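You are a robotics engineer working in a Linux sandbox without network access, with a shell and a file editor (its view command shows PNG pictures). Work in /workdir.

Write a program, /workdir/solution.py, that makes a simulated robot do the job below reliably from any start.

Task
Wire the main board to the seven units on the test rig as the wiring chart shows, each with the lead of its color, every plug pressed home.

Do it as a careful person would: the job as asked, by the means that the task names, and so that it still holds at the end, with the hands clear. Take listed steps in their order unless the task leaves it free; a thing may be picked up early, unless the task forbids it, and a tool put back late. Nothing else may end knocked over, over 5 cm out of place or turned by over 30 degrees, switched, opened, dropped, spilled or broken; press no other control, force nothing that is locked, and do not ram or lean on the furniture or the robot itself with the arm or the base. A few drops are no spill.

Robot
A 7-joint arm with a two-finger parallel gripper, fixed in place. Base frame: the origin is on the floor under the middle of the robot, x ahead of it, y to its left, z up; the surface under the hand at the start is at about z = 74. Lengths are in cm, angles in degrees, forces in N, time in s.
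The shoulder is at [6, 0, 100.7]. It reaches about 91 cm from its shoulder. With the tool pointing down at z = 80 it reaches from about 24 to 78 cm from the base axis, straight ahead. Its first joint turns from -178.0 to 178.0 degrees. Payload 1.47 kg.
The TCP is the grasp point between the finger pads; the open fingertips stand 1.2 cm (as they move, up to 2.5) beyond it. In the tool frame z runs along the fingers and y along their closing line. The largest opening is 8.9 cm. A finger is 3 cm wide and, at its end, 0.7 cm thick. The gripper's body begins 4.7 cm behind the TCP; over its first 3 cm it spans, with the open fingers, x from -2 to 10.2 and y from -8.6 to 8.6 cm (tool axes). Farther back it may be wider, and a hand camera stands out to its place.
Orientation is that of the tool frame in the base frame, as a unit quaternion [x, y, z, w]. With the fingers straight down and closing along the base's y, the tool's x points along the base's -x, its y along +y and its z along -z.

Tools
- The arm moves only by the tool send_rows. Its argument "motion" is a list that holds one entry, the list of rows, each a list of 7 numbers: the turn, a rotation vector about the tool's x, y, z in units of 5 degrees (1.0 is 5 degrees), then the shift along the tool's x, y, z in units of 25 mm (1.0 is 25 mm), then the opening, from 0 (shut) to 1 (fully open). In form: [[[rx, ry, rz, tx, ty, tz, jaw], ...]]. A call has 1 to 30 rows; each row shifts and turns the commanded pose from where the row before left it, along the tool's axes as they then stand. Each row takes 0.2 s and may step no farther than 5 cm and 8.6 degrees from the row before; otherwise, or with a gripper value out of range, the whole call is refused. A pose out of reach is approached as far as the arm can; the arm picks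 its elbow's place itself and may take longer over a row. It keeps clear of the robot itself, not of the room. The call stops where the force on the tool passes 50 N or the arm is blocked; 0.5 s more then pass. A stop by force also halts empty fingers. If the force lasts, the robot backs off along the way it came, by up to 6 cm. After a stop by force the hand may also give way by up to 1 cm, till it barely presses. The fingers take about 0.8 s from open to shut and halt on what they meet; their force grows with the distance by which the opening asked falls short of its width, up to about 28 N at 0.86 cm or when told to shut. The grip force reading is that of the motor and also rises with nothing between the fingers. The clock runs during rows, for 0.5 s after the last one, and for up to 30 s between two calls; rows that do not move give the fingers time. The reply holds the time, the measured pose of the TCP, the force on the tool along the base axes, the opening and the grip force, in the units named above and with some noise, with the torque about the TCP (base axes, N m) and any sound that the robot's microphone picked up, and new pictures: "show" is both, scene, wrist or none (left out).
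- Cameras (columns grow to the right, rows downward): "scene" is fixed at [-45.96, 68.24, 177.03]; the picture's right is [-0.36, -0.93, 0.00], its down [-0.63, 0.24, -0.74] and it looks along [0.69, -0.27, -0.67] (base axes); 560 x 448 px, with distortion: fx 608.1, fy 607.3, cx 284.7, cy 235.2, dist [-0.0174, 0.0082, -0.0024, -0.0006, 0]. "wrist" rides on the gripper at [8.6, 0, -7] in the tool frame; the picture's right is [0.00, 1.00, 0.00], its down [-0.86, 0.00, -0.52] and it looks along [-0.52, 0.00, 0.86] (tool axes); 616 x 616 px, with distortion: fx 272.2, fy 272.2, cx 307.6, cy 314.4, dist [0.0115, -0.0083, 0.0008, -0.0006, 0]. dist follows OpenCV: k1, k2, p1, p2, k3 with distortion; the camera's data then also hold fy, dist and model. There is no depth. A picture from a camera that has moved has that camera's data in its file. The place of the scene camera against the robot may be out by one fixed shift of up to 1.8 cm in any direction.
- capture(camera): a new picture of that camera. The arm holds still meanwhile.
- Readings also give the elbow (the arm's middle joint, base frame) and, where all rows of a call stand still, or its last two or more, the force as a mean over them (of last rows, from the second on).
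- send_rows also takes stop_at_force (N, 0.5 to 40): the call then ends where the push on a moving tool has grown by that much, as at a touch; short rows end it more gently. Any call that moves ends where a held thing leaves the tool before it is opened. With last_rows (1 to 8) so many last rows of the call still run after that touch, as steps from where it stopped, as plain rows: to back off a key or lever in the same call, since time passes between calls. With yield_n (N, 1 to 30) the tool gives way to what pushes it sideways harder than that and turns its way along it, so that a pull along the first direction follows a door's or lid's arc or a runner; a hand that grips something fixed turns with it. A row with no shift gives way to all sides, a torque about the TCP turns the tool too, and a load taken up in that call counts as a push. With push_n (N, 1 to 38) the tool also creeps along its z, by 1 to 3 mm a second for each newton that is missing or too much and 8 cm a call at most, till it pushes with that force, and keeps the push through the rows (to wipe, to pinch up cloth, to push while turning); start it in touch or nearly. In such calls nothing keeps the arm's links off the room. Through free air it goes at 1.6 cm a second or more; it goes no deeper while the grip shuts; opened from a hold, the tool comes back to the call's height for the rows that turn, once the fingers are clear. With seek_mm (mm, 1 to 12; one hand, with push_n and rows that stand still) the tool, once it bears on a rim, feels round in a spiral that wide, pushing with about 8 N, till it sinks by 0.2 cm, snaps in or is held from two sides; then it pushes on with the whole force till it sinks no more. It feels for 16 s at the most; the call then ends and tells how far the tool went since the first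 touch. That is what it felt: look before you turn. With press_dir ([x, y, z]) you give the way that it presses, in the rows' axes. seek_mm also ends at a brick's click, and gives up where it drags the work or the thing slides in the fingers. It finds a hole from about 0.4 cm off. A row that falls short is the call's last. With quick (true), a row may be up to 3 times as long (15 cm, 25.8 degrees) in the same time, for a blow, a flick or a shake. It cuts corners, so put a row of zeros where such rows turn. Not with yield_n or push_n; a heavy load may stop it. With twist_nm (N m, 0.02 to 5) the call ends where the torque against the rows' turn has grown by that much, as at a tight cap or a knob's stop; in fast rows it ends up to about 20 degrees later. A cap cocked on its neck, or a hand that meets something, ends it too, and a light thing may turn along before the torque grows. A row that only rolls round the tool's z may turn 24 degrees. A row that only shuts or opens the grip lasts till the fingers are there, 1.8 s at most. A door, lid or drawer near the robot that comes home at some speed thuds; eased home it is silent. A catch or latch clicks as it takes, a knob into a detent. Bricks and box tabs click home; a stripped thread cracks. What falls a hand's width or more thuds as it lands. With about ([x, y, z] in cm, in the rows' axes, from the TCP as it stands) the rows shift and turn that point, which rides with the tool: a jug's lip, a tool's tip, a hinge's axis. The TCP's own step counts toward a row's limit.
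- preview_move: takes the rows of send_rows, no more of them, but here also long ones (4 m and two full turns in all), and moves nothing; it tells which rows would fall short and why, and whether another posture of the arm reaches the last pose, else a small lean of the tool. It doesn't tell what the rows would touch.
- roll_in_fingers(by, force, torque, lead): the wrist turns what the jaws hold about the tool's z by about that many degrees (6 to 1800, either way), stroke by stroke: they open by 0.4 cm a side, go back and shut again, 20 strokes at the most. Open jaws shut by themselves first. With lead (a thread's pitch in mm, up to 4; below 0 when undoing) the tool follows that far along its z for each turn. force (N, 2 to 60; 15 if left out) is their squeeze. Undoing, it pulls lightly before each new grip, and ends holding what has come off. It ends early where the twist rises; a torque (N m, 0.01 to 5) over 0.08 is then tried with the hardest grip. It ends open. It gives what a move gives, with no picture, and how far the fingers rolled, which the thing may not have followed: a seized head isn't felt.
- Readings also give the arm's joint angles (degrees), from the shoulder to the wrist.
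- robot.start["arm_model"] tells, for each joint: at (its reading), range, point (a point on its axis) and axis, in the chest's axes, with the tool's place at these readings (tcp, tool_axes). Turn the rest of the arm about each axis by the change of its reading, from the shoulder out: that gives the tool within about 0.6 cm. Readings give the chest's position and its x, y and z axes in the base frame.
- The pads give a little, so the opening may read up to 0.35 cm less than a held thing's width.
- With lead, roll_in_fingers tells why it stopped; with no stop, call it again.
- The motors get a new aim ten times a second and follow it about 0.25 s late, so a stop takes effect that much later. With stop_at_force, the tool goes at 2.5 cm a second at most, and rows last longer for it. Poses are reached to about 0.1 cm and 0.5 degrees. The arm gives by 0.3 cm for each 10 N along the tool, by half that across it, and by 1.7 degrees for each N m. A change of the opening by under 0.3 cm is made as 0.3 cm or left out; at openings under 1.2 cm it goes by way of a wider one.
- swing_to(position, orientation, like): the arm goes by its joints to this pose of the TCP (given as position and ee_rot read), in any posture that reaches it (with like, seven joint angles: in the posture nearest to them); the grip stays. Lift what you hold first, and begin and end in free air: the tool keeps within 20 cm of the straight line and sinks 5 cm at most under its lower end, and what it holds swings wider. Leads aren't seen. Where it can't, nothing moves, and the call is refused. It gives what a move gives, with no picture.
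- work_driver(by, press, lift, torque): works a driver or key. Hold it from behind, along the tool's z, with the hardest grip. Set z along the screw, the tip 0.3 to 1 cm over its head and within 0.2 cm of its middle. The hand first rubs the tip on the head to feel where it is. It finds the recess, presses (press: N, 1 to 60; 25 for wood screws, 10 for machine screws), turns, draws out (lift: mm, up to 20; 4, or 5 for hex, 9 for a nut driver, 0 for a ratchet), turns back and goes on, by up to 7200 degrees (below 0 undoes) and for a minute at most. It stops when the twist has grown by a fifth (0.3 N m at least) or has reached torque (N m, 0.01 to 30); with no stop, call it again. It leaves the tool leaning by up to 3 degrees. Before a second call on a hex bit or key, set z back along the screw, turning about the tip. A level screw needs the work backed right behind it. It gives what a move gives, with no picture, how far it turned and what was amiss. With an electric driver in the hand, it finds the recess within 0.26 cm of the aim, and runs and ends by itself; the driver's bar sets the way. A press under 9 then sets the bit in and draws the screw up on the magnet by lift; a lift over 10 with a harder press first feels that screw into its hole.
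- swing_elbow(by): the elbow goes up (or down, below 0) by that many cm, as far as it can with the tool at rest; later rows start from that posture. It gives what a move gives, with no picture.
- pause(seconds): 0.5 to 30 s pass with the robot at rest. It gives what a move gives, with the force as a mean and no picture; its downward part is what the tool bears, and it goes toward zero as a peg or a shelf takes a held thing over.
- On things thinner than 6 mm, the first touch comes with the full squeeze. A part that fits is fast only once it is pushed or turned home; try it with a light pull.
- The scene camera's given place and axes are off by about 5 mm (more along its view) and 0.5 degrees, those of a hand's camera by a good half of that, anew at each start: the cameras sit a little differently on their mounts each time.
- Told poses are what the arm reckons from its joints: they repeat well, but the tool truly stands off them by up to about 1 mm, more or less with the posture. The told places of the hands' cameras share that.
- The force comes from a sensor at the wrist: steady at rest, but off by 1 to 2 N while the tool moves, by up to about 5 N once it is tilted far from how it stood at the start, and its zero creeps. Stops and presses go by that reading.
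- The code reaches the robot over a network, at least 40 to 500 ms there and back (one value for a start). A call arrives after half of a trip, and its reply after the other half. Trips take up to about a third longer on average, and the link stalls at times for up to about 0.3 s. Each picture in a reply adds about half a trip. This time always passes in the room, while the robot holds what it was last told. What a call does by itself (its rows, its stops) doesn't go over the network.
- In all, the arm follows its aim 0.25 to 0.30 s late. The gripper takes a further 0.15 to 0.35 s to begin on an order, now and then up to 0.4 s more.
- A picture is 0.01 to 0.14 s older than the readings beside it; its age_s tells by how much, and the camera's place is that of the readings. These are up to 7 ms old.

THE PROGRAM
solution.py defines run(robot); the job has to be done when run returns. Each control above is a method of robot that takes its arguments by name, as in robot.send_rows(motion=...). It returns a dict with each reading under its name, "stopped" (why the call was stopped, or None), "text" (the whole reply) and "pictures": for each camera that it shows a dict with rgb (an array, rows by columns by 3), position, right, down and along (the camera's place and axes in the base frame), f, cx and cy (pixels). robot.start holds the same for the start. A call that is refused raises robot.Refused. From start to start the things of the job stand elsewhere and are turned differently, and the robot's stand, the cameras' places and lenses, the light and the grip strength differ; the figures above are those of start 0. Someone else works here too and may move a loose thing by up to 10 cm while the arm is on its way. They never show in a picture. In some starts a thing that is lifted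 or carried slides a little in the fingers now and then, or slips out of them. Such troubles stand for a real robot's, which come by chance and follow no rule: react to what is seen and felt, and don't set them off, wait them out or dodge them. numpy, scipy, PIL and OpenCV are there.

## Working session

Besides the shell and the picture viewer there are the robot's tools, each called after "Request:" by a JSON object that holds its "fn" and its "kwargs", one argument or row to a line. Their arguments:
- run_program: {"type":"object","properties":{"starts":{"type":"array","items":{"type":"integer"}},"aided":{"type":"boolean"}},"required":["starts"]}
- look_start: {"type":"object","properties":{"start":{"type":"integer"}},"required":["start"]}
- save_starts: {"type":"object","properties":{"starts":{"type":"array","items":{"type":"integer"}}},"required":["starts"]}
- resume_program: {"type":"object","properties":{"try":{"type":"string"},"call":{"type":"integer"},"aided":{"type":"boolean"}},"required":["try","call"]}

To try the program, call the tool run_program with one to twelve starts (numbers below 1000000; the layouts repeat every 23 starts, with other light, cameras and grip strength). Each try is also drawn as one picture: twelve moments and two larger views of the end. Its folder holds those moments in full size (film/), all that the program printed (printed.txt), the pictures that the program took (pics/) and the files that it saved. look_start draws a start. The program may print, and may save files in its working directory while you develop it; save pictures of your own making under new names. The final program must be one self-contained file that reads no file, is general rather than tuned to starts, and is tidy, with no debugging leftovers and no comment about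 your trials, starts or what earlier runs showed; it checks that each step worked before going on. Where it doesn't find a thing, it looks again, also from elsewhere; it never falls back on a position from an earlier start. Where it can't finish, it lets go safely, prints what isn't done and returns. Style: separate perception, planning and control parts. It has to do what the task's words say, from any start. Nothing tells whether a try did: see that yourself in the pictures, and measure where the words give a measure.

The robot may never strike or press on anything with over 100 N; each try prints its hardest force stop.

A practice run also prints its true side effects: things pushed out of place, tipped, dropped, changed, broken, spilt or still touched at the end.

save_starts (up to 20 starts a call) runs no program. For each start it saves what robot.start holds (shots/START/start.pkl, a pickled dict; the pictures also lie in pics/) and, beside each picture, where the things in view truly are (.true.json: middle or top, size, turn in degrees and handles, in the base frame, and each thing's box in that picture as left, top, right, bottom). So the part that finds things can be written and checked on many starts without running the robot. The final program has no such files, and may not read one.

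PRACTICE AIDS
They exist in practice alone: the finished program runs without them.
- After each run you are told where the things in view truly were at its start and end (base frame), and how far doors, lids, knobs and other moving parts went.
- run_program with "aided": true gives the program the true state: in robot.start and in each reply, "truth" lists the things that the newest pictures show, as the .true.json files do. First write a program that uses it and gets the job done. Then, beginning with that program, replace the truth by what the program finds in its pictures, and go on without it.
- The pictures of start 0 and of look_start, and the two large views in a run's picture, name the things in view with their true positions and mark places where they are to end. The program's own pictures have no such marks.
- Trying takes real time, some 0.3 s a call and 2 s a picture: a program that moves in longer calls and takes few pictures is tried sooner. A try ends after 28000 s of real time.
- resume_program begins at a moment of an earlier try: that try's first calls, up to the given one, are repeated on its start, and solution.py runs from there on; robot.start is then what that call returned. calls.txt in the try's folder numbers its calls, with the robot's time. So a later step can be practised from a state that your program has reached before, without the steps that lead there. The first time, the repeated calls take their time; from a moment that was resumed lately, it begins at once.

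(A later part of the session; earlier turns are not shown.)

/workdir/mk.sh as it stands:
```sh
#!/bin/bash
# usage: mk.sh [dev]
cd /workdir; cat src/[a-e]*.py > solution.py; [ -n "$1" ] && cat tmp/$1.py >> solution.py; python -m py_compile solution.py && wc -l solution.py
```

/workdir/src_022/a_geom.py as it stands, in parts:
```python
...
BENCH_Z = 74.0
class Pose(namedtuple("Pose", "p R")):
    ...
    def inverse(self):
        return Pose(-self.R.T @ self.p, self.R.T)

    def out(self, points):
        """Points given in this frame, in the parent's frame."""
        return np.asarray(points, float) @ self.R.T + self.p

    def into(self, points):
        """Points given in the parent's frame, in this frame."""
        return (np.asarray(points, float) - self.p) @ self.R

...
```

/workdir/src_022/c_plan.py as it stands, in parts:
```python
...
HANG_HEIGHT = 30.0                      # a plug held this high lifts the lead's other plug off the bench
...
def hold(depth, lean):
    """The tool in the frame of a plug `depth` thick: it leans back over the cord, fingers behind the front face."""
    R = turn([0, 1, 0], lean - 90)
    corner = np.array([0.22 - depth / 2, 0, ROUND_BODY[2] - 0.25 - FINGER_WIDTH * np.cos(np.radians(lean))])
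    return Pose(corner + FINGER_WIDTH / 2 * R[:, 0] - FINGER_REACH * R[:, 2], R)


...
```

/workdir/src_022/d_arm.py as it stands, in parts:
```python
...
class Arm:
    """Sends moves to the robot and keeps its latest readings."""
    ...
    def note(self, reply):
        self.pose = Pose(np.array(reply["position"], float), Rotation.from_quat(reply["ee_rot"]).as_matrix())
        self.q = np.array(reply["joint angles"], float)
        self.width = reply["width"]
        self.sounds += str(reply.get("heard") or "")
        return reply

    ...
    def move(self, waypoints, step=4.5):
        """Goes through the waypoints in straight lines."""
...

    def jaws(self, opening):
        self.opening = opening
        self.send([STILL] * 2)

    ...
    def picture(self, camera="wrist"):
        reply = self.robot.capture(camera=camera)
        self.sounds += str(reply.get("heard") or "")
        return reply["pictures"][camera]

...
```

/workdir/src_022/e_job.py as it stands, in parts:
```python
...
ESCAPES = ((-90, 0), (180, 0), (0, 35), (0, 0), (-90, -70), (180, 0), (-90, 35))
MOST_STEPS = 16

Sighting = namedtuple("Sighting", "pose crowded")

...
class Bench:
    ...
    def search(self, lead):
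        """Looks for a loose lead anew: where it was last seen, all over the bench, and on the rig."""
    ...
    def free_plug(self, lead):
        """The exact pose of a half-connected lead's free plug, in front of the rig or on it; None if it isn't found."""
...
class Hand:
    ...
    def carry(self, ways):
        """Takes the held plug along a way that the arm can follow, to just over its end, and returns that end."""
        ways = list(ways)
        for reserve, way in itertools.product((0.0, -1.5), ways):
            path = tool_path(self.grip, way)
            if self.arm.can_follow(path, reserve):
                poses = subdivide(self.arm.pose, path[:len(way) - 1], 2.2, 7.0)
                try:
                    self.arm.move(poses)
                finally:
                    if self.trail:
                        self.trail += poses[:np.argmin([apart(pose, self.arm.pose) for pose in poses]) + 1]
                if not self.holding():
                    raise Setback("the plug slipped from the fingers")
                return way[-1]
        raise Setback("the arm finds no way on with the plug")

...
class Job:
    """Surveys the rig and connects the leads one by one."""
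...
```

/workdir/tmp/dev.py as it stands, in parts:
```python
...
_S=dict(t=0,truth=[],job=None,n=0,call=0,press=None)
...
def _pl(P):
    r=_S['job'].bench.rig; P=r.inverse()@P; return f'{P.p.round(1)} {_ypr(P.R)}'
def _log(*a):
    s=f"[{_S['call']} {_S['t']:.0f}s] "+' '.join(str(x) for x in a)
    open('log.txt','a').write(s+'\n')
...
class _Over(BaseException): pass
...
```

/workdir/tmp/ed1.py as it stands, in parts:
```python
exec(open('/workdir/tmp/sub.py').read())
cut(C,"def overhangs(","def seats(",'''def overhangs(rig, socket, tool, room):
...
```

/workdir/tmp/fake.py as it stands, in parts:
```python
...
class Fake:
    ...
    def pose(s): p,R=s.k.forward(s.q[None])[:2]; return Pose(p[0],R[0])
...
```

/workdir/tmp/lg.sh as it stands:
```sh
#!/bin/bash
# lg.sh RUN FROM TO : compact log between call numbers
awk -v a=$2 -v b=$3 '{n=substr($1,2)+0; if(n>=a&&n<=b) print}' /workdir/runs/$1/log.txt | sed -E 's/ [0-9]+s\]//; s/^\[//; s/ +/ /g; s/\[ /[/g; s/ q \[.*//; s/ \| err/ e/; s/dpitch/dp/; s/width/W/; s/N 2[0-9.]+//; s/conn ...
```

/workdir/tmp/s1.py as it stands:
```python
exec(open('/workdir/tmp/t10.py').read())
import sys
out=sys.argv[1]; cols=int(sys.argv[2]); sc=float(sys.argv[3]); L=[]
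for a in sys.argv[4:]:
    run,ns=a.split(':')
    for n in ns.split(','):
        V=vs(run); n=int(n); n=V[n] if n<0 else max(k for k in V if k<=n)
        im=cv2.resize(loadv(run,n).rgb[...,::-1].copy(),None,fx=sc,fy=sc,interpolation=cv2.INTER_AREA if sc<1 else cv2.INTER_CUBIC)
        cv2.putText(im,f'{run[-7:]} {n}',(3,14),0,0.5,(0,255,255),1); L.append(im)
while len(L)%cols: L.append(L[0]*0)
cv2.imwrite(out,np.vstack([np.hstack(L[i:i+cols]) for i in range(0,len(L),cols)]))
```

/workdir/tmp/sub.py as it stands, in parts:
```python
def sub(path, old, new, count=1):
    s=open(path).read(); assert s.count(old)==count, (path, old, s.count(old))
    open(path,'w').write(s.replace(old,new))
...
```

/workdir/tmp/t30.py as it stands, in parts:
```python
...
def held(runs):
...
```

View /workdir/tmp/a.png

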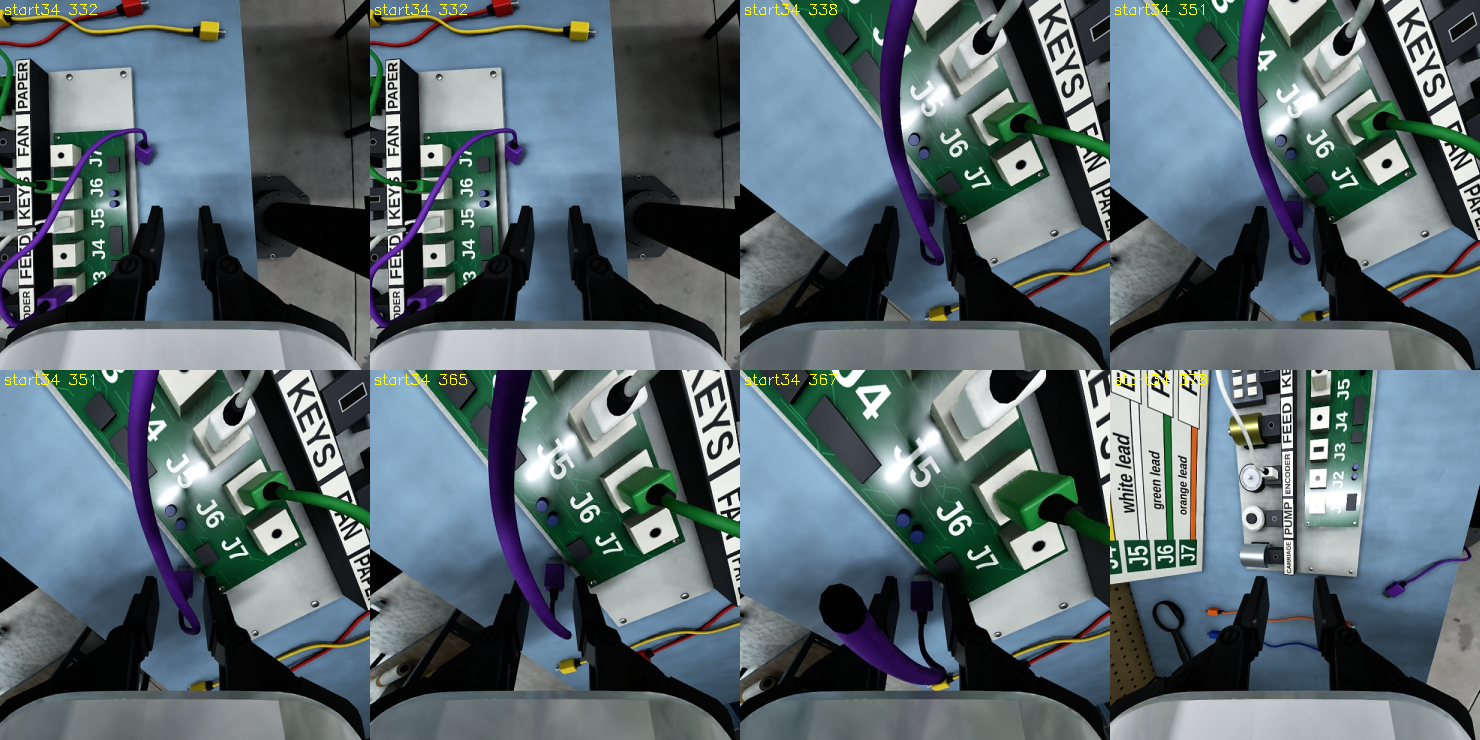

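```bash
cd /workdir; cat > tmp/t91.py <<'E'
import re,sys,glob,numpy as np
J={'bl':0,'re':1,'pu':2,'ye':3,'wh':4,'gr':5,'or':6}
rows=[]
for f in sorted(glob.glob('/workdir/runs/0[12]*_start*/log.txt')):
    run=f.split('/')[-2]
    if int(run[:3])<int(sys.argv[1]): continue
    cur=None; laid={}; A={}; wait=None
    for l in open(f):
        if '] ' not in l: continue
        n=l[1:].split()[0]; t=l.split('] ',1)[1].strip()
        if t.startswith('== connect'): cur=t.split()[2][:2]+('A' if 'board' in t else 'B')
        if t.startswith('== lay') and cur[2]=='A' or t.startswith('== start_over'): laid[cur[:2]]=laid.get(cur[:2],0)+1
        m=re.match(r'inspect \w+ \[(.*?)\] \[(.*?)\] h (\S+)',t)
        if m:
            ins=[float(x) for x in m[1].split()+m[2].split()]
            if cur[2]=='B' and wait==cur[:2]:
                a=A[wait]; d=np.array(ins[:2])-[3.6*(J[wait]-3),0]; rel=(ins[3]-np.degrees(np.arctan2(d[1],d[0]))+180)%360-180
                rows.append((laid.get(wait,0),wait,run[:3]+'_'+run[9:],a[0],a[1],a[4],side,ins[0],ins[1],np.hypot(*d),ins[4],rel)); wait=None
        if t.startswith('carried'): side=int(t.split()[2])
        if t.startswith('HOME') and cur[2]=='A': A[cur[:2]]=ins; wait=cur[:2]
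import collections
S=collections.defaultdict(list)
for r in rows:
    key=(r[1] in('wh','gr','pu'),min(r[0],2),r[5]>4); S[key].append(r)
    if r[10]>40 or abs(r[11])>80: print(r[:3],'from (%.0f,%.0f) dip %.0f side %d -> (%.0f,%.0f) d %.0f dip %.0f rel %.0f'%r[3:])
for k,v in sorted(S.items()): print('flat,laid,heldend',k,len(v),'dist %.1f'%np.median([r[9] for r in v]),'dips',np.percentile([r[10] for r in v],[10,50,90,100]).round())
E
python tmp/t91.py 20
```

```text
(1, 'gr', '020_5') from (-16,-12) dip 34 side 0 -> (1,-13) d 14 dip -0 rel -106
(0, 'or', '021_10') from (-32,15) dip -0 side 0 -> (-5,-10) d 19 dip 42 rel 58
(1, 'gr', '021_11') from (15,-13) dip -0 side 0 -> (-8,-10) d 19 dip 22 rel 81
(1, 'wh', '021_11') from (15,-11) dip -0 side 180 -> (18,-9) d 17 dip 61 rel 166
(1, 'bl', '021_3') from (16,-13) dip -0 side 180 -> (5,-8) d 18 dip 27 rel -95
(1, 'pu', '021_5') from (15,-10) dip -0 side 180 -> (11,-10) d 18 dip 70 rel 149
(2, 'pu', '021_5') from (-12,-14) dip 18 side -90 -> (4,-8) d 11 dip 22 rel -99
(1, 'pu', '021_6') from (15,-10) dip -0 side 180 -> (11,-9) d 18 dip 70 rel 158
(1, 'wh', '021_8') from (-13,-14) dip 22 side 180 -> (13,-8) d 12 dip -0 rel -123
(1, 'wh', '021_9') from (15,-11) dip -0 side 180 -> (19,-10) d 18 dip 24 rel -105
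(1, 'pu', '022_24') from (15,-9) dip -0 side 180 -> (11,-10) d 18 dip 56 rel -2
(1, 'ye', '022_24') from (15,-11) dip -0 side -60 -> (-14,-8) d 16 dip 27 rel 89
(1, 'gr', '022_25') from (-13,-14) dip 12 side 0 -> (-6,-8) d 16 dip 29 rel 174
(1, 'gr', '022_27') from (-13,-14) dip 8 side 0 -> (-10,-9) d 19 dip 53 rel -80
(1, 'pu', '022_27') from (15,-10) dip -0 side 180 -> (12,-10) d 19 dip 82 rel 177
(0, 'or', '022_29') from (-28,24) dip -0 side 0 -> (-5,-11) d 19 dip 42 rel 53
(1, 'wh', '022_32') from (15,-12) dip -0 side 0 -> (-11,-8) d 16 dip 25 rel 127
(1, 'wh', '022_34') from (15,-11) dip -0 side 0 -> (-12,-9) d 18 dip -48 rel 90
(1, 'pu', '022_34') from (15,-12) dip -0 side 180 -> (11,-8) d 17 dip 61 rel 175
(1, 'pu', '022_34') from (-24,-13) dip 15 side 180 -> (8,-11) d 16 dip 56 rel -145
(2, 'pu', '022_34') from (-13,-14) dip 19 side 180 -> (7,-9) d 14 dip 76 rel 123
(1, 're', '022_34') from (-13,-14) dip 14 side 180 -> (8,-10) d 18 dip 41 rel -60
flat,laid,heldend (False, 0, False) 70 dist 17.3 dips [14. 24. 34. 42.]
flat,laid,heldend (False, 0, True) 2 dist 15.6 dips [16. 20. 25. 26.]
flat,laid,heldend (False, 1, False) 2 dist 16.9 dips [27. 27. 27. 27.]
flat,laid,heldend (False, 1, True) 4 dist 17.3 dips [19. 22. 36. 41.]
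flat,laid,heldend (True, 0, False) 49 dist 18.0 dips [ 4. 14. 18. 22.]
flat,laid,heldend (True, 0, True) 1 dist 16.4 dips [17. 17. 17. 17.]
flat,laid,heldend (True, 1, False) 12 dist 18.2 dips [19. 40. 70. 82.]
flat,laid,heldend (True, 1, True) 16 dist 19.2 dips [-0. 20. 41. 56.]
flat,laid,heldend (True, 2, True) 2 dist 12.8 dips [27. 49. 71. 76.]
```

```bash
cd /workdir; cat tmp/sub.py; python - <<'E'
exec(open('/workdir/tmp/sub.py').read())
sub(D,'''    def jaws(self, opening):''','''    def wait(self, seconds):
        self.note(self.robot.pause(seconds=seconds))

    def jaws(self, opening):''')
sub(E,'''                try:
                    self.arm.move(poses)
''','''                hanging = max((count for count, pose in enumerate(poses, 1)
                               if (pose @ self.grip.hold.inverse()).p[2] > BENCH_Z + HANG_HEIGHT - 0.5), default=0)
                try:
                    if hanging:
                        self.arm.move(poses[:hanging])
                        self.arm.wait(SWAY_TIME)
                    self.arm.move(poses[hanging:])
''')
sub(E,'''MOST_STEPS = 16
''','''MOST_STEPS = 16
SWAY_TIME = 3.0     # seconds for a hanging lead to come to rest
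''')
E
cat tmp/dev.py > tmp/dev2.py; cat >> tmp/dev2.py <<'E'
_CAP=420
def _wait(s,seconds):
    b=_S['job'].bench; held=s.pose@_S['job'].hand.grip.hold.inverse(); _log('  hang',_pl(held))
    for dt in (0,0,0,0,0.5,1,2):
        if dt: s.note(s.robot.pause(seconds=dt))
        s.picture('scene')
        c=[t for t in _S['truth'] if t['name']==_S['lead'].colour+' plug' and np.linalg.norm(t['centre']-held.p)>5]
        _log('    tail',*([b.rig.into(c[0]['centre']).round(1),'tilt',c[0].get('tilt'),'turn',c[0].get('turn')] if c else ['-']))
Arm.wait=_wait
_co=Job.connect_other_end
def _co2(s,lead,anchor):
    s.bench.free_plug(lead); raise _Over()
Job.connect_other_end=_co2
E
./mk.sh dev2
```

```text
def sub(path, old, new, count=1):
    s=open(path).read(); assert s.count(old)==count, (path, old, s.count(old))
    open(path,'w').write(s.replace(old,new))
def cut(path, first, upto, new=''):
    s=open(path).read(); a=s.index(first); b=s.index(upto,a); open(path,'w').write(s[:a]+new+s[b:])
E='/workdir/src/e_job.py'; D='/workdir/src/d_arm.py'; C='/workdir/src/c_plan.py'; K='/workdir/src/c_kin.py'; B4='/workdir/src/b4_plug.py'
1990 solution.py
```

Request:
{"fn": "run_program", "kwargs": {
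  "starts": [32,34,25,23],
  "aided": true
}}

```text
start 32: the program ran to its end; ended at 229 s after 152 calls; force stops 0; side effects: none; picture: runs/023_start32/film.png
truly, at the start (base frame, cm): red lead middle [74.9, 1.0, 74.3]; red plug middle [64.0, -8.4, 74.7], turned -50.0 degrees; red plug middle [85.9, 10.1, 74.7], turned -50.0 degrees; blue lead middle [33.6, 53.6, 74.8]; blue plug middle [20.9, 46.7, 74.9], turned -63.0 degrees; blue plug middle [46.0, 60.7, 74.7], turned -59.0 degrees; white lead middle [33.9, 44.5, 74.3]; white plug middle [27.9, 31.6, 74.6], turned -17.0 degrees; white plug middle [41.1, 56.7, 74.6], turned -26.0 degrees; yellow lead middle [78.3, 9.6, 74.3]; yellow plug middle [67.3, 0.4, 74.7], turned -50.0 degrees; yellow plug middle [89.3, 18.7, 74.7], turned -50.0 degrees; purple lead middle [82.0, 0.3, 74.3]; purple plug middle [72.3, -10.3, 74.6], turned -43.0 degrees; purple plug middle [91.7, 10.7, 74.6], turned -43.0 degrees; orange lead middle [25.2, 49.9, 74.3]
truly, at the end (base frame, cm): red lead middle [74.9, 1.0, 74.3]; red plug middle [64.0, -8.4, 74.7], turned -50.0 degrees; red plug middle [85.9, 10.1, 74.7], turned -50.0 degrees; blue lead middle [33.5, 54.1, 74.9]; blue plug middle [21.2, 46.6, 75.0], turned -62.0 degrees; blue plug middle [45.5, 61.8, 74.7], turned -57.0 degrees; white lead middle [46.8, 28.5, 81.6]; white plug middle [54.6, 22.8, 79.0], turned 45.0 degrees; white plug middle [38.8, 27.2, 75.5], turned 28.0 degrees; yellow lead middle [78.3, 9.6, 74.3]; yellow plug middle [67.3, 0.4, 74.7], turned -50.0 degrees; purple lead middle [82.0, 0.3, 74.3]; purple plug middle [72.3, -10.3, 74.6], turned -43.0 degrees; purple plug middle [91.7, 10.7, 74.6], turned -43.0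 degrees; orange lead middle [25.2, 49.9, 74.3]; orange plug middle [15.1, 39.8, 74.7], turned -45.0 degrees
time cap
seated 1 time 228.5

start 34: the program ran to its end; ended at 174 s after 121 calls; force stops 0; side effects: none; picture: runs/023_start34/film.png
truly, at the start (base frame, cm): red lead middle [66.1, -37.4, 74.3]; red plug middle [52.1, -40.2, 74.7], turned -80.0 degrees; red plug middle [80.2, -34.9, 74.7], turned -79.0 degrees; blue lead middle [69.2, 31.0, 74.3]; blue plug middle [54.9, 30.7, 74.7], turned -89.0 degrees; blue plug middle [83.5, 31.1, 74.7], turned -89.0 degrees; white lead middle [62.2, 20.8, 74.3]; white plug middle [48.1, 18.7, 74.6], turned -82.0 degrees; white plug middle [76.4, 22.7, 74.6], turned -82.0 degrees; yellow lead middle [56.4, -38.0, 74.5]; yellow plug middle [42.2, -36.1, 74.7], turned -98.0 degrees; yellow plug middle [70.5, -40.1, 74.7], turned -98.0 degrees; purple lead middle [58.4, -44.7, 74.3]; purple plug middle [44.1, -45.5, 74.6], turned -87.0 degrees; purple plug middle [72.7, -44.1, 74.6], turned -87.0 degrees; orange lead middle [68.5, 24.4, 74.3]
truly, at the end (base frame, cm): red lead middle [66.1, -37.4, 74.3]; red plug middle [52.1, -40.2, 74.7], turned -80.0 degrees; blue lead middle [69.2, 31.0, 74.3]; blue plug middle [54.9, 30.7, 74.7], turned -89.0 degrees; blue plug middle [83.5, 31.1, 74.7], turned -89.0 degrees; white lead middle [57.5, -3.0, 80.8]; white plug middle [49.3, 3.1, 75.3], turned -156.0 degrees; yellow lead middle [56.4, -38.0, 74.5]; yellow plug middle [42.2, -36.1, 74.7], turned -98.0 degrees; purple lead middle [58.4, -44.7, 74.3]; purple plug middle [44.1, -45.5, 74.6], turned -87.0 degrees; orange lead middle [68.5, 24.4, 74.3]; orange plug middle [54.2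, 24.0, 74.7], turned -89.0 degrees; orange plug middle [82.8, 24.7, 74.7], turned -88.0 degrees; green lead middle [57.9, 32.5, 74.3]; green plug middle [43.7, 30.9, 74.6], turned -84.0 degrees
time cap
seated 1 time 174.3

start 25: the program ran to its end; ended at 202 s after 122 calls; force stops 0; side effects: none; picture: runs/023_start25/film.png
truly, at the start (base frame, cm): red lead middle [51.7, -40.1, 74.3]; red plug middle [37.4, -40.8, 74.7], turned -88.0 degrees; red plug middle [66.0, -39.6, 74.7], turned -88.0 degrees; blue lead middle [52.8, 21.8, 74.3]; blue plug middle [38.6, 20.4, 74.7], turned -85.0 degrees; blue plug middle [67.1, 23.1, 74.7], turned -85.0 degrees; white lead middle [46.7, 17.9, 74.3]; white plug middle [32.6, 15.6, 74.6], turned -81.0 degrees; white plug middle [60.8, 20.0, 74.6], turned -81.0 degrees; yellow lead middle [44.5, -34.2, 74.3]; yellow plug middle [30.2, -32.7, 74.7], turned -96.0 degrees; yellow plug middle [58.7, -35.9, 74.7], turned -96.0 degrees; purple lead middle [45.3, -51.4, 74.3]; purple plug middle [31.3, -48.3, 74.6], turned -103.0 degrees; purple plug middle [59.2, -54.7, 74.6], turned -103.0 degrees; orange lead middle [41.1, 27.3, 74.3]
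truly, at the end (base frame, cm): red lead middle [51.7, -40.1, 74.3]; red plug middle [37.4, -40.8, 74.7], turned -88.0 degrees; red plug middle [66.0, -39.6, 74.7], turned -88.0 degrees; blue lead middle [52.8, 21.8, 74.3]; blue plug middle [38.6, 20.4, 74.7], turned -85.0 degrees; white lead middle [42.8, -3.1, 80.8]; white plug middle [34.7, 3.0, 75.3], turned -157.0 degrees; white plug middle [44.7, -12.5, 79.0], turned -180.0 degrees; yellow lead middle [44.5, -34.2, 74.3]; yellow plug middle [30.2, -32.7, 74.7], turned -97.0 degrees; yellow plug middle [58.7, -35.9, 74.7], turned -96.0 degrees; purple lead middle [45.3, -51.4, 74.3]; purple plug middle [31.3, -48.3, 74.6], turned -103.0 degrees; purple plug middle [59.2, -54.7, 74.6], turned -103.0 degrees; orange lead middle [41.1, 27.3, 74.3]; orange plug middle [26.8, 27.7, 74.7], turned -92.0 degrees
time cap
seated 1 time 201.9

start 23: the program ran to its end; ended at 154 s after 97 calls; force stops 0; side effects: none; picture: runs/023_start23/film.png
truly, at the start (base frame, cm): red lead middle [69.5, 5.9, 74.5]; red plug middle [56.2, 0.6, 74.7], turned -69.0 degrees; red plug middle [82.9, 10.9, 74.7], turned -70.0 degrees; blue lead middle [30.5, 61.0, 74.8]; blue plug middle [19.9, 51.4, 74.7], turned -48.0 degrees; blue plug middle [41.2, 70.5, 74.7], turned -48.0 degrees; white lead middle [29.2, 43.5, 74.3]; white plug middle [19.3, 33.2, 74.6], turned -44.0 degrees; white plug middle [39.3, 53.6, 74.6], turned -44.0 degrees; yellow lead middle [78.6, 9.6, 74.3]; yellow plug middle [68.1, -0.2, 74.7], turned -47.0 degrees; yellow plug middle [89.1, 19.3, 74.7], turned -47.0 degrees; purple lead middle [75.2, -2.2, 74.3]; purple plug middle [64.6, -11.8, 74.6], turned -48.0 degrees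; purple plug middle [85.8, 7.3, 74.6], turned -48.0 degrees; orange lead middle [29.3, 52.8, 74.3]
truly, at the end (base frame, cm): red lead middle [69.5, 5.9, 74.5]; red plug middle [56.2, 0.6, 74.7], turned -69.0 degrees; red plug middle [82.9, 10.9, 74.7], turned -70.0 degrees; blue lead middle [30.5, 61.0, 74.8]; blue plug middle [19.9, 51.4, 74.7], turned -48.0 degrees; blue plug middle [41.2, 70.5, 74.7], turned -48.0 degrees; white lead middle [46.1, 26.8, 80.2]; white plug middle [34.0, 25.8, 74.9], turned -67.0 degrees; white plug middle [54.6, 22.7, 79.0], turned -135.0 degrees; yellow lead middle [78.6, 9.6, 74.3]; yellow plug middle [68.1, -0.2, 74.7], turned -47.0 degrees; purple lead middle [75.2, -2.2, 74.3]; purple plug middle [64.6, -11.8, 74.6], turned -48.0 degrees; purple plug middle [85.8, 7.3, 74.6], turned -48.0 degrees; orange lead middle [29.3, 52.8, 74.3]; orange plug middle [22.7, 40.1, 74.7], turned -28.0 degrees
time cap
seated 1 time 153.4
```

```bash
cd /workdir; for s in 32 34 25 23; do echo "--- $s"; tmp/lg.sh 023_start$s 15 600 120 | grep -v "press\|scan\|HOME\|rig" | sed 's/tail //' | tr '\n' '|' ; echo; done; python tmp/s1.py tmp/a.png 4 0.7 023_start32:-1 023_start34:-1 023_start25:-1 023_start23:-1
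```

```text
--- 32
20 == board white|24 inspect white [-30.1 14.6 0.7] [106. -0. 0.] h 0.0 e [0. 0.25 0.13] dp 0|33 grasped lean 20 w 1.8 open 3.4 tipx 0.02 W 1.79  e [0. 0.22 0.17] dp 0|33 == lay_down white|35 hang [12.1 -11.9 30. ] [180. 25. 0.]|36 [12.8 -13.4 7. ] tilt 18 turn None|37 [13.6 -13.2 6.9] tilt 16 turn None|38 [14.3 -13. 6.8] tilt 13 turn None|39 [15.2 -12.8 6.7] tilt 11 turn None|41 [17.4 -12.4 6.7] tilt 5 turn None|43 [18.1 -12.2 6.7] tilt 3 turn None|45 [18.1 -12.2 6.7] tilt 3 turn None|47 carried side 180 w 1.79 e [0.05 0.17 0.13] dp 0|54 == board white|61 inspect white [15. -12. 0.7] [7. -0. 0.] h 0.0 e [0. -0.22 0.15] dp 0|70 grasped lean 67 w 1.8 open 3.4 tipx -0.42 W 1.79  e [0. 0.06 0.13] dp 0|71 hang [-7.5 -16.6 29.9] [-0. 24. -0.]|72 [-10.3 -14.6 7.5] tilt 36 turn None|73 [-10.8 -14.8 7.4] tilt 34 turn None|74 [-11.4 -15. 7.4] tilt 32 turn None|75 [-11.8 -15.1 7.3] tilt 31 turn None|77 [-13.4 -15.7 7.3] tilt 26 turn None|79 [-14. -16. 7.3] tilt 25 turn None|81 [-14. -16. 7.3] tilt 25 turn None|83 carried side 0 w 1.79 e [0.14 0.05 0.12] dp -1|137 inspect white [-10.9 -7.9 1.5] [-44. 24. 132.] h 0.0 e [-0.11 0.06 -0.01] dp -2|137 end [4] sounds snap cpu 32|
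--- 34
18 == board white|24 inspect white [-27.7 -11.7 0.5] [-80. -0. 0.] h 0.0 e [0. -0.11 -0.06] dp 0|30 grasped lean 20 w 1.8 open 3.4 tipx -0.45 W 1.81  e [-0. -0.06 0. ] dp 0|30 == lay_down white|32 hang [12. -11.9 29.9] [-180. 25. 0.]|33 [21.9 -8.6 7.6] tilt 11 turn None|34 [21.7 -8.8 7.5] tilt 10 turn None|35 [21.5 -9.1 7.4] tilt 9 turn None|36 [21.3 -9.3 7.4] tilt 9 turn None|38 [19.9 -10.8 7. ] tilt 4 turn None|40 [19.2 -11.5 6.8] tilt 2 turn None|42 [19.1 -11.6 6.8] tilt 2 turn None|44 carried side 180 w 1.81 e [-0.03 0.03 0.08] dp 0|51 == board white|59 inspect white [15.2 -12.4 0.5] [3. -0. 0.] h 0.0 e [0. -0.07 0.06] dp 0|67 grasped lean 68 w 1.8 open 3.4 tipx -0.35 W 1.81  e [-0. -0.04 0.05] dp 0|68 hang [-7.4 -16.6 30. ] [0. 25. -0.]|69 [-10. -14.9 7.5] tilt 34 turn None|70 [-10.4 -15.1 7.4] tilt 33 turn None|71 [-10.7 -15.2 7.4] tilt 32 turn None|72 [-11. -15.3 7.3] tilt 31 turn None|74 [-13. -16. 7.2] tilt 25 turn None|76 [-13.7 -16.5 7.2] tilt 23 turn None|78 [-13.8 -16.5 7.2] tilt 22 turn None|80 carried side 0 w 1.81 e [-0.05 -0.03 0.09] dp -1|106 inspect white [-12.2 -10.4 1.3] [-68. 21. 79.] h 0.0 e [-0.23 0.02 0. ] dp 1|106 end [4] sounds snap cpu 23|
--- 25
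19 == board white|25 inspect white [-24.6 -12.1 0.5] [-79. -0. 0.] h 0.0 e [0. -0.01 0.02] dp 0|31 grasped lean 20 w 1.8 open 3.4 tipx -0.36 W 1.79  e [-0. -0.09 0.06] dp 0|31 == lay_down white|33 hang [12. -12.1 30.1] [180. 25. -0.]|34 [23.8 -13.3 8. ] tilt 12 turn None|35 [22.7 -13. 7.6] tilt 9 turn None|36 [21.8 -12.8 7.4] tilt 6 turn None|37 [21.2 -12.6 7.2] tilt 5 turn None|39 [19.7 -12.2 7. ] tilt 1 turn None|41 [19.3 -12.1 6.9] tilt 0 turn None|43 [19.3 -12.1 6.9] tilt 0 turn None|45 carried side 180 w 1.79 e [-0.01 -0.04 0.1 ] dp 0|50 == board white|58 inspect white [15.4 -12.4 0.5] [1. -0. 0.] h 0.0 e [0. 0.06 0.05] dp 0|68 grasped lean 62 w 1.8 open 3.4 tipx -0.39 W 1.79  e [0. 0.16 0.08] dp 0|69 hang [-7.5 -16.4 29.8] [-0. 25. -0.]|70 [-10.7 -14.8 7.2] tilt 33 turn None|71 [-11.7 -15.2 7.1] tilt 30 turn None|72 [-12.4 -15.5 7.1] tilt 27 turn None|73 [-12.9 -15.7 7.1] tilt 26 turn None|75 [-13.8 -16.2 7.1] tilt 23 turn None|77 [-14.1 -16.3 7.1] tilt 22 turn None|79 [-14.1 -16.3 7.1] tilt 22 turn None|81 carried side 0 w 1.79 e [0.04 0.03 0.07] dp -1|107 inspect white [-12.1 -10. 1.2] [-68. 22. 93.] h 0.0 e [-0.07 -0.01 0.06] dp 0|107 end [4] sounds snap cpu 27|
--- 23
20 == board white|26 inspect white [-29.2 11. 0.5] [89. -0. 0.] h 0.0 e [0. -0.03 -0.08] dp 0|35 grasped lean 68 w 1.8 open 3.4 tipx -0.50 W 1.78  e [-0. 0.02 -0.1 ] dp 0|37 hang [-7.5 -16.4 29.9] [-0. 25. 0.]|38 [-19. -17.7 7.8] tilt 10 turn None|39 [-18.3 -17.5 7.6] tilt 8 turn None|40 [-17.8 -17.4 7.4] tilt 7 turn None|41 [-17.3 -17.3 7.3] tilt 6 turn None|43 [-15.6 -16.9 7. ] tilt 1 turn None|45 [-15.1 -16.8 6.9] tilt 1 turn None|47 [-15.1 -16.8 6.9] tilt 1 turn None|49 carried side 0 w 1.78 e [-0.09 -0.08 -0.14] dp -2|87 inspect white [-13.2 -12.5 0.8] [-110. 14. -2.] h 0.0 e [0.03 0.1 0.07]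 dp 1|87 end [4] sounds snap cpu 32|
```

```bash
cd /workdir; cat > tmp/t92.py <<'E'
import re,sys,glob,numpy as np
for f in sorted(glob.glob(f'/workdir/runs/{sys.argv[1]}_start*/log.txt')):
    run=f.split('/')[-2]; out=[]
    for l in open(f):
        if '] ' not in l: continue
        t=l.split('] ',1)[1].strip()
        if t.startswith('rig'): rig=re.search(r'\] (\S+) mount',t)[1]
        if t.startswith('== connect'): cur=t.split()[2][:2]+('A' if 'board' in t else 'B')
        if t.startswith('carried'): side=int(t.split()[2]); n=0
        if t.startswith('press'): n+=1
        if t.startswith('HOME'):
            x,y,z=[float(v) for v in re.search(r'\[(.*?)\]',t)[1].split()]
            a=np.radians(side); Y=np.array([np.sin(a),-np.cos(a)])*y
            out.append(f"{cur}{'v' if side%180==0 else 'u' if side%180==90 else '~'}{(Y[1] if side%180==0 else Y[0])*100:+.0f}/{x*100:+.0f}"+(f'x{n}' if n>1 else ''))
    print(run[9:],rig,' '.join(out))
E
python tmp/t92.py 022
```

```text
23 -45.0 whAv-5/-1 whBv-0/-6 grAv-2/-4x2 grBv-4/+14x3 puAv-1/+7 puBu-8/-0 yeA~-5/+6 yeBu-6/-9 reAv-6/+13 reBu-10/-10 blAv-6/+11 blBu-6/-3 orA~-4/+1 orBu-7/-5
24 -90.3 whAv+13/+11 whBv+15/+26x3 grAv+14/+5 grBv+19/+6 puAv+12/+8 puBv+14/+46x6 yeA~+4/-6 yeBu-1/+3 reAv+8/+7
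25 -90.0 whAv-9/+5 whBu+2/+5 grAv-7/+6 grBv-8/-36x2 puAv-3/+5x4 puBu+2/+4 yeA~+3/-4 yeBu+1/-1 reAv-7/-3 reBu+2/-8 blAv-7/-15x2 blBu+3/+2
26 -90.3 whAv-3/-16x2 whBv-6/-5x4 grAv+2/+6 grBv+5/+1 puAv-2/-0 puBu+2/-1 yeAu+6/-11 yeBu+2/+6 reAv-10/-8 reBu+1/-0 blAv-8/-2 blBu+0/-13 orAv+0/+5 orBu+6/-13
27 -90.0 whAv+2/+8x2 whBv-0/+36x10 grAv+2/-3 grBu-5/-22x2 puAv-1/+6 puBv+4/+60x13
28 -90.0 whAv-10/-2x5 whBv-6/+5x6 grAv-11/+7 grBv-7/-4 puAv-11/-19x2 puBu+2/+6 yeA~-3/+9 yeBu-3/-7 reAv-10/+5 reBu+3/+4 blAv-8/+2 blBu+4/+1 orAv-9/+4 orBu+8/+13
29 -90.2 whAv+11/+10 whBv+6/+5 grAv+15/+1 grBv+14/-8x2 puAv+8/-0 puBu+3/-7 yeA~+3/-4 yeBu+1/-4 reAv+5/-1 reBu-5/-2 blAv+7/+2 blBu-2/+3 orAv+12/-3 orBu-0/-10
30 -89.9 whAv+9/+2 whAv+11/+4
31 -90.1 whAv-10/-8x5 whBv-11/-3x4 grAv-10/-8 grBv-3/-3 puAv-9/-10x4 puBu+5/-1 yeA~+3/+13 yeBu+8/+5 reAv-7/-13 reBu+7/-4 blAv-10/-11 blBu+10/+23x3 orAv-8/+11 orBu+9/+8 orBu+8/+3
32 -44.8 whAv+34/-8x4 whBu+1/-41x2 grAv+15/+17 grBu+1/-19 puAv+33/+9x7 puBu-1/-21 yeA~-14/-0 yeBu-1/-2 reAv+26/+2 reBu-6/-15 blAv+35/-12x2 blBu-6/+22x4 orAv+22/+13 orBu+4/+0
33 -89.9 whAv+11/-1 whBv+5/-4 grAv+2/-7 grBv+9/-8 puAv+6/-6 puBu+9/+3 yeA~-1/-38x2 yeBu+10/-5 reAv+8/+6 reBu+15/-22x2 blAv+14/+5 blBu+8/-10 orAv+3/+6 orBu-3/+21x3
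34 -90.1 whAv+10/+4 whBu+7/-26x2 grAv+9/+1 grBu+10/-22x2 puAv+7/-1 puAv+4/-11 puBv+9/+7 puAv+4/-1 puBu+8/-14 yeAu+11/-1 yeBu+5/-5 reAv+9/-7 reBu+10/-9 blAv+5/+1 blBu+5/-3 orAv+9/+10 orBu+9/-6
```

```bash
cd /workdir; tmp/lg.sh 022_start27 78 262 210; echo; tmp/lg.sh 022_start24 309 420 210; echo; tmp/lg.sh 022_start25 141 225 210
```

```text
78 grasped lean 53 w 1.8 open 3.4 tipx -0.23 W 1.97  e [-0.27 -0.06 0.09] dp 3
80 carried side 180 w 1.9 e [-0.21 -0.05 0.1 ] dp -2
92 press 1.07/0 0.98/4 0.97/9 0.94/15 0.93/19
101 press 1.08/0 0.97/4 0.95/9 0.95/13 0.93/19
109 press 1.06/0 0.97/3 0.96/8 0.95/12 0.93/17
117 press 1.02/0 0.94/5 0.93/9 0.91/15 0.88/19
125 press 1.07/0 0.91/3 0.91/8 0.89/14 0.88/18
133 press 1.06/0 0.91/3 0.90/7 0.89/14 0.88/17
141 press 1.02/0 0.91/3 0.89/10 0.88/13 0.83/19
158 press 1.89/-0 1.63/3 1.60/6 1.57/10 1.53/14 1.49/18 1.38/22 1.10/19r-4 0.82/19 0.42/16 0.41/21 0.39/24r-4 0.31/28r-4 0.23/32r-4
159 IN off [-0.07 -0.1 -0.27]
176 press 0.87/0 0.65/0 0.37/0 0.15/-0 -0.10/-0 -0.34/2 -0.35/8 -0.35/11 -0.36/18
188 press 0.82/-0 0.58/-0 0.32/0 0.12/-0 -0.16/0 -0.33/2 -0.34/7 -0.35/13 -0.35/17
200 press 0.86/0 0.61/0 0.34/-0 0.09/-0 -0.13/0 -0.32/3 -0.33/7 -0.34/13 -0.35/18
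212 press 0.85/-0 0.65/0 0.32/0 0.11/0 -0.12/0 -0.33/2 -0.34/7 -0.35/12 -0.36/18
225 press 0.85/0 0.59/0 0.36/0 0.10/0 -0.09/0 -0.36/2 -0.39/7 -0.40/11 -0.53/13 -0.84/14
226 IN off [0.18 0.33 0.92]
243 press 0.86/-0 0.67/0 0.33/0 0.11/0 -0.14/0 -0.34/0 -0.35/7 -0.36/11 -0.37/18
255 press 0.88/-0 0.58/-0 0.34/0 0.09/0 -0.15/0 -0.34/2 -0.35/8 -0.36/12 -0.37/18

309 grasped lean 68 w 1.8 open 3.4 tipx -0.86 W 1.8  e [-1. 0.01 0.28] dp -1
311 carried side 0 w 1.8 e [-0.98 0. 0.27] dp -1
339 press 1.16/0 1.15/4 1.15/8 1.12/13 1.06/16 0.99/19 0.80/20 0.64/21 0.36/17r-4 0.12/17 -0.63/14 -0.63/11 -0.64/17 -0.65/22 -0.72/23r-4 -0.66/21r+6 -0.51/21r+5 -0.38/23r+5 -0.64/21r-8 -0.64/25 -0.65/30
340 IN off [0.3 -0.39 0.64]
358 press 0.92/-0 0.70/-0 0.38/-0 0.17/-0 -0.03/-0 -0.36/0 -0.37/4 -0.39/11 -0.39/15 -0.39/18
371 press 0.84/0 0.64/0 0.39/0 0.08/-0 -0.11/0 -0.37/2 -0.38/7 -0.39/11 -0.39/15 -0.40/20
383 press 0.86/-0 0.61/0 0.39/0 0.11/-0 -0.13/-0 -0.35/3 -0.35/6 -0.37/12 -0.37/16
399 press 1.05/-0 0.80/-0 0.50/0 0.28/-0 0.10/-0 -0.15/1 -0.17/7 -0.30/7 -0.30/12 -0.34/18 -0.35/22 -0.34/25r-4 -0.43/24r-4
411 press 0.83/0 0.53/0 0.29/0 0.08/0 -0.21/0 -0.34/2 -0.36/8 -0.36/14 -0.36/17

141 grasped lean 67 w 1.8 open 3.4 tipx -0.27 W 1.89  
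145 carried side 0 w 1.82 
157 press 1.04/0 0.92/5 0.91/8 0.92/14 0.89/18
166 press 1.04/-0 0.89/4 0.88/10 0.85/15 0.84/18
182 press 1.60/1 1.51/3 1.49/8 1.47/15 1.41/18 1.34/21 1.15/17r-4 1.15/22 0.92/20r-4 0.76/22 0.41/20r-4 0.40/25 0.39/32r-4
183 IN off [0.34 -0.03 -0.41]
205 press 1.39/-0 1.13/-0 0.89/1 0.87/6 0.84/11 0.72/13 0.58/15 -0.05/9 -0.06/15 -0.13/19 -0.20/21 -0.26/24r-4 -0.28/28r-4 -0.33/31r-4
206 IN off [-0.53 0.05 0.32]
```

```bash
cd /workdir; tmp/lg.sh 022_start30 782 1100 170 | grep -v press; python tmp/s1.py tmp/a.png 4 0.6 022_start30:826,836,882,966,967,1000,1001,1008
```

```text
782 IN off [0.28 0.35 1.01]
782 SETBACK other_end the plug did not go home w 1.8
790 == other_end white
795 inspect white [-6.4 -8.5 1.3] [25. -18. 120.] h 0.0 e [-0.13 0.03 0.2 ] dp -11
803 SETBACK grasp the white plug is not where it was w 2.81
806 == other_end white
811 inspect white [-6.7 -8.5 1.3] [48. -26. 95.] h 0.0 e [-0.03 0.19 0.2 ] dp 3
811 no grip
822 grasped lean 40 w 1.2 open 2.8 tipx -0.13 W 1.25  e [0.01 -0.18 0.1 ] dp 2
822 == lay_down white
824 carried side -43 w 1.19 e [0.02 -0.01 0.07] dp 0
827 == other_end white
831 inspect white [12.2 -11.8 1. ] [35. -5. 85.] h 0.0 e [-0.22 0.13 0.06] dp 5
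837 FELT [10.7 -13. 2.9] [-0.06 -0.04 0.41] [-0.3 0.9 0.7]
837 SETBACK grasp something is in the way of the white plug w 2.81
840 == other_end white
845 inspect white [11.6 -11.8 1. ] [34. -6. 27.] h 0.0 e [-0.18 0.03 0.08] dp 6
848 REFUSED swing_to it found no way there; nothing moved [-123. 76. 122. 170. -128. 100. 105.]
851 FELT [10. -13. 3.] [0.01 0.04 0.67] [-0.3 0.6 0.7]
851 SETBACK grasp something is in the way of the white plug w 3.39
853 == other_end white
859 inspect white [11.6 -11.8 1. ] [34. -6. 96.] h 0.0 e [-0.02 0.19 0.1 ] dp 6
867 grasped lean 20 w 1.2 open 2.8 tipx -0.54 W 1.19  e [-0.19 0.01 0.07] dp 6
867 == lay_down white
870 carried side 243 w 1.19 e [-0.14 -0.1 -0.05] dp 6
873 == other_end white
877 inspect white [-2.9 -15.5 1. ] [-69. -6. 91.] h 0.0 e [-0.06 0.12 -0.15] dp 6
883 FELT [-3.8 -13.5 3.4] [0.32 0.04 0.73] [-1.7 3.1 1.1]
883 SETBACK grasp something is in the way of the white plug w 2.81
886 == other_end white
890 inspect white [-2.7 -17.5 1. ] [-77. -5. 87.] h 0.0 e [0.03 0.12 -0.18] dp 5
894 FELT [-3.1 -15.3 4.6] [-0.18 -0.31 2.01] [-0.3 0.2 0.7]
894 SETBACK grasp something is in the way of the white plug w 2.81
897 == other_end white
897 == start_over white
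907 clasp moved [0.02 -0.01 -0.03] [0.2 0. 0.1] [0.5, 0.5, 0.2]
907 took seated white 4 lean 50 w 1.8 open 2.7 tipx -0.34 side 0 W 1.8
907 == lay_down white
908 > heard pop F [0.7, 0.6, 0.1] w 1.8
911 carried side 180 w 1.8 e [-0.01 0.07 -0.14] dp 1
916 scan (-36, 6) blue:(-40,-18)(-39,10) green:(-48,-10)(-48,18) orange:(-35,25c)(-31,-4)
916 == board white
922 inspect white [-12.1 -13.5 0.9] [147. 17. -4.] h 0.0 e [-0.08 0.01 0.05] dp 1
931 grasped lean 62 w 1.8 open 3.4 tipx -0.75 W 1.83  e [-0.06 0.06 0.11] dp 1
934 carried side 0 w 1.83 e [0. -0.05 0.06] dp -2
951 HOME off [0.04 -0.11 -0.02]
956 == other_end white
961 inspect white [-4.6 -13.4 1.1] [-59. -9. 103.] h 0.0 e [0.04 0.26 -0.14] dp 9
968 FELT [-5.9 -11.7 4.4] [0.35 0.01 1.64] [-1.2 -1.5 2.3]
968 SETBACK grasp something is in the way of the white plug w 2.93
971 == other_end white
975 inspect white [-4.8 -14.5 1. ] [-69. -4. 91.] h 0.0 e [-0.07 0.1 -0.09] dp 4
979 FELT [-5.7 -12.6 3. ] [0.06 0.02 0.35] [-0.1 0.1 1.3]
979 SETBACK grasp something is in the way of the white plug w 2.81
982 == other_end white
990 inspect white [-4.9 -14.6 1. ] [-71. -9. 91.] h 0.0 e [-0.12 0.17 -0.13] dp 9
996 grasped lean 20 w 1.2 open 2.8 tipx -0.43 W 1.19  e [-0.16 0.07 -0.18] dp 9
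996 == lay_down white
998 carried side -63 w 1.19 e [-0.12 0.01 0.03] dp 8
1001 == other_end white
1005 inspect white [10.7 -13.3 1. ] [-6. -5. 101.] h 0.0 e [0.01 0.19 0.02] dp 5
1009 FELT [8.5 -13.5 3.1] [0.09 -0.07 0.46] [-0.3 1. 0.8]
1009 SETBACK grasp something is in the way of the white plug w 2.81
1012 == board green
1018 inspect green [-48.2 18.4 0.5] [88. -0. 0.] h 0.0 
1023 end [4] sounds snappopsnap cpu 112
```

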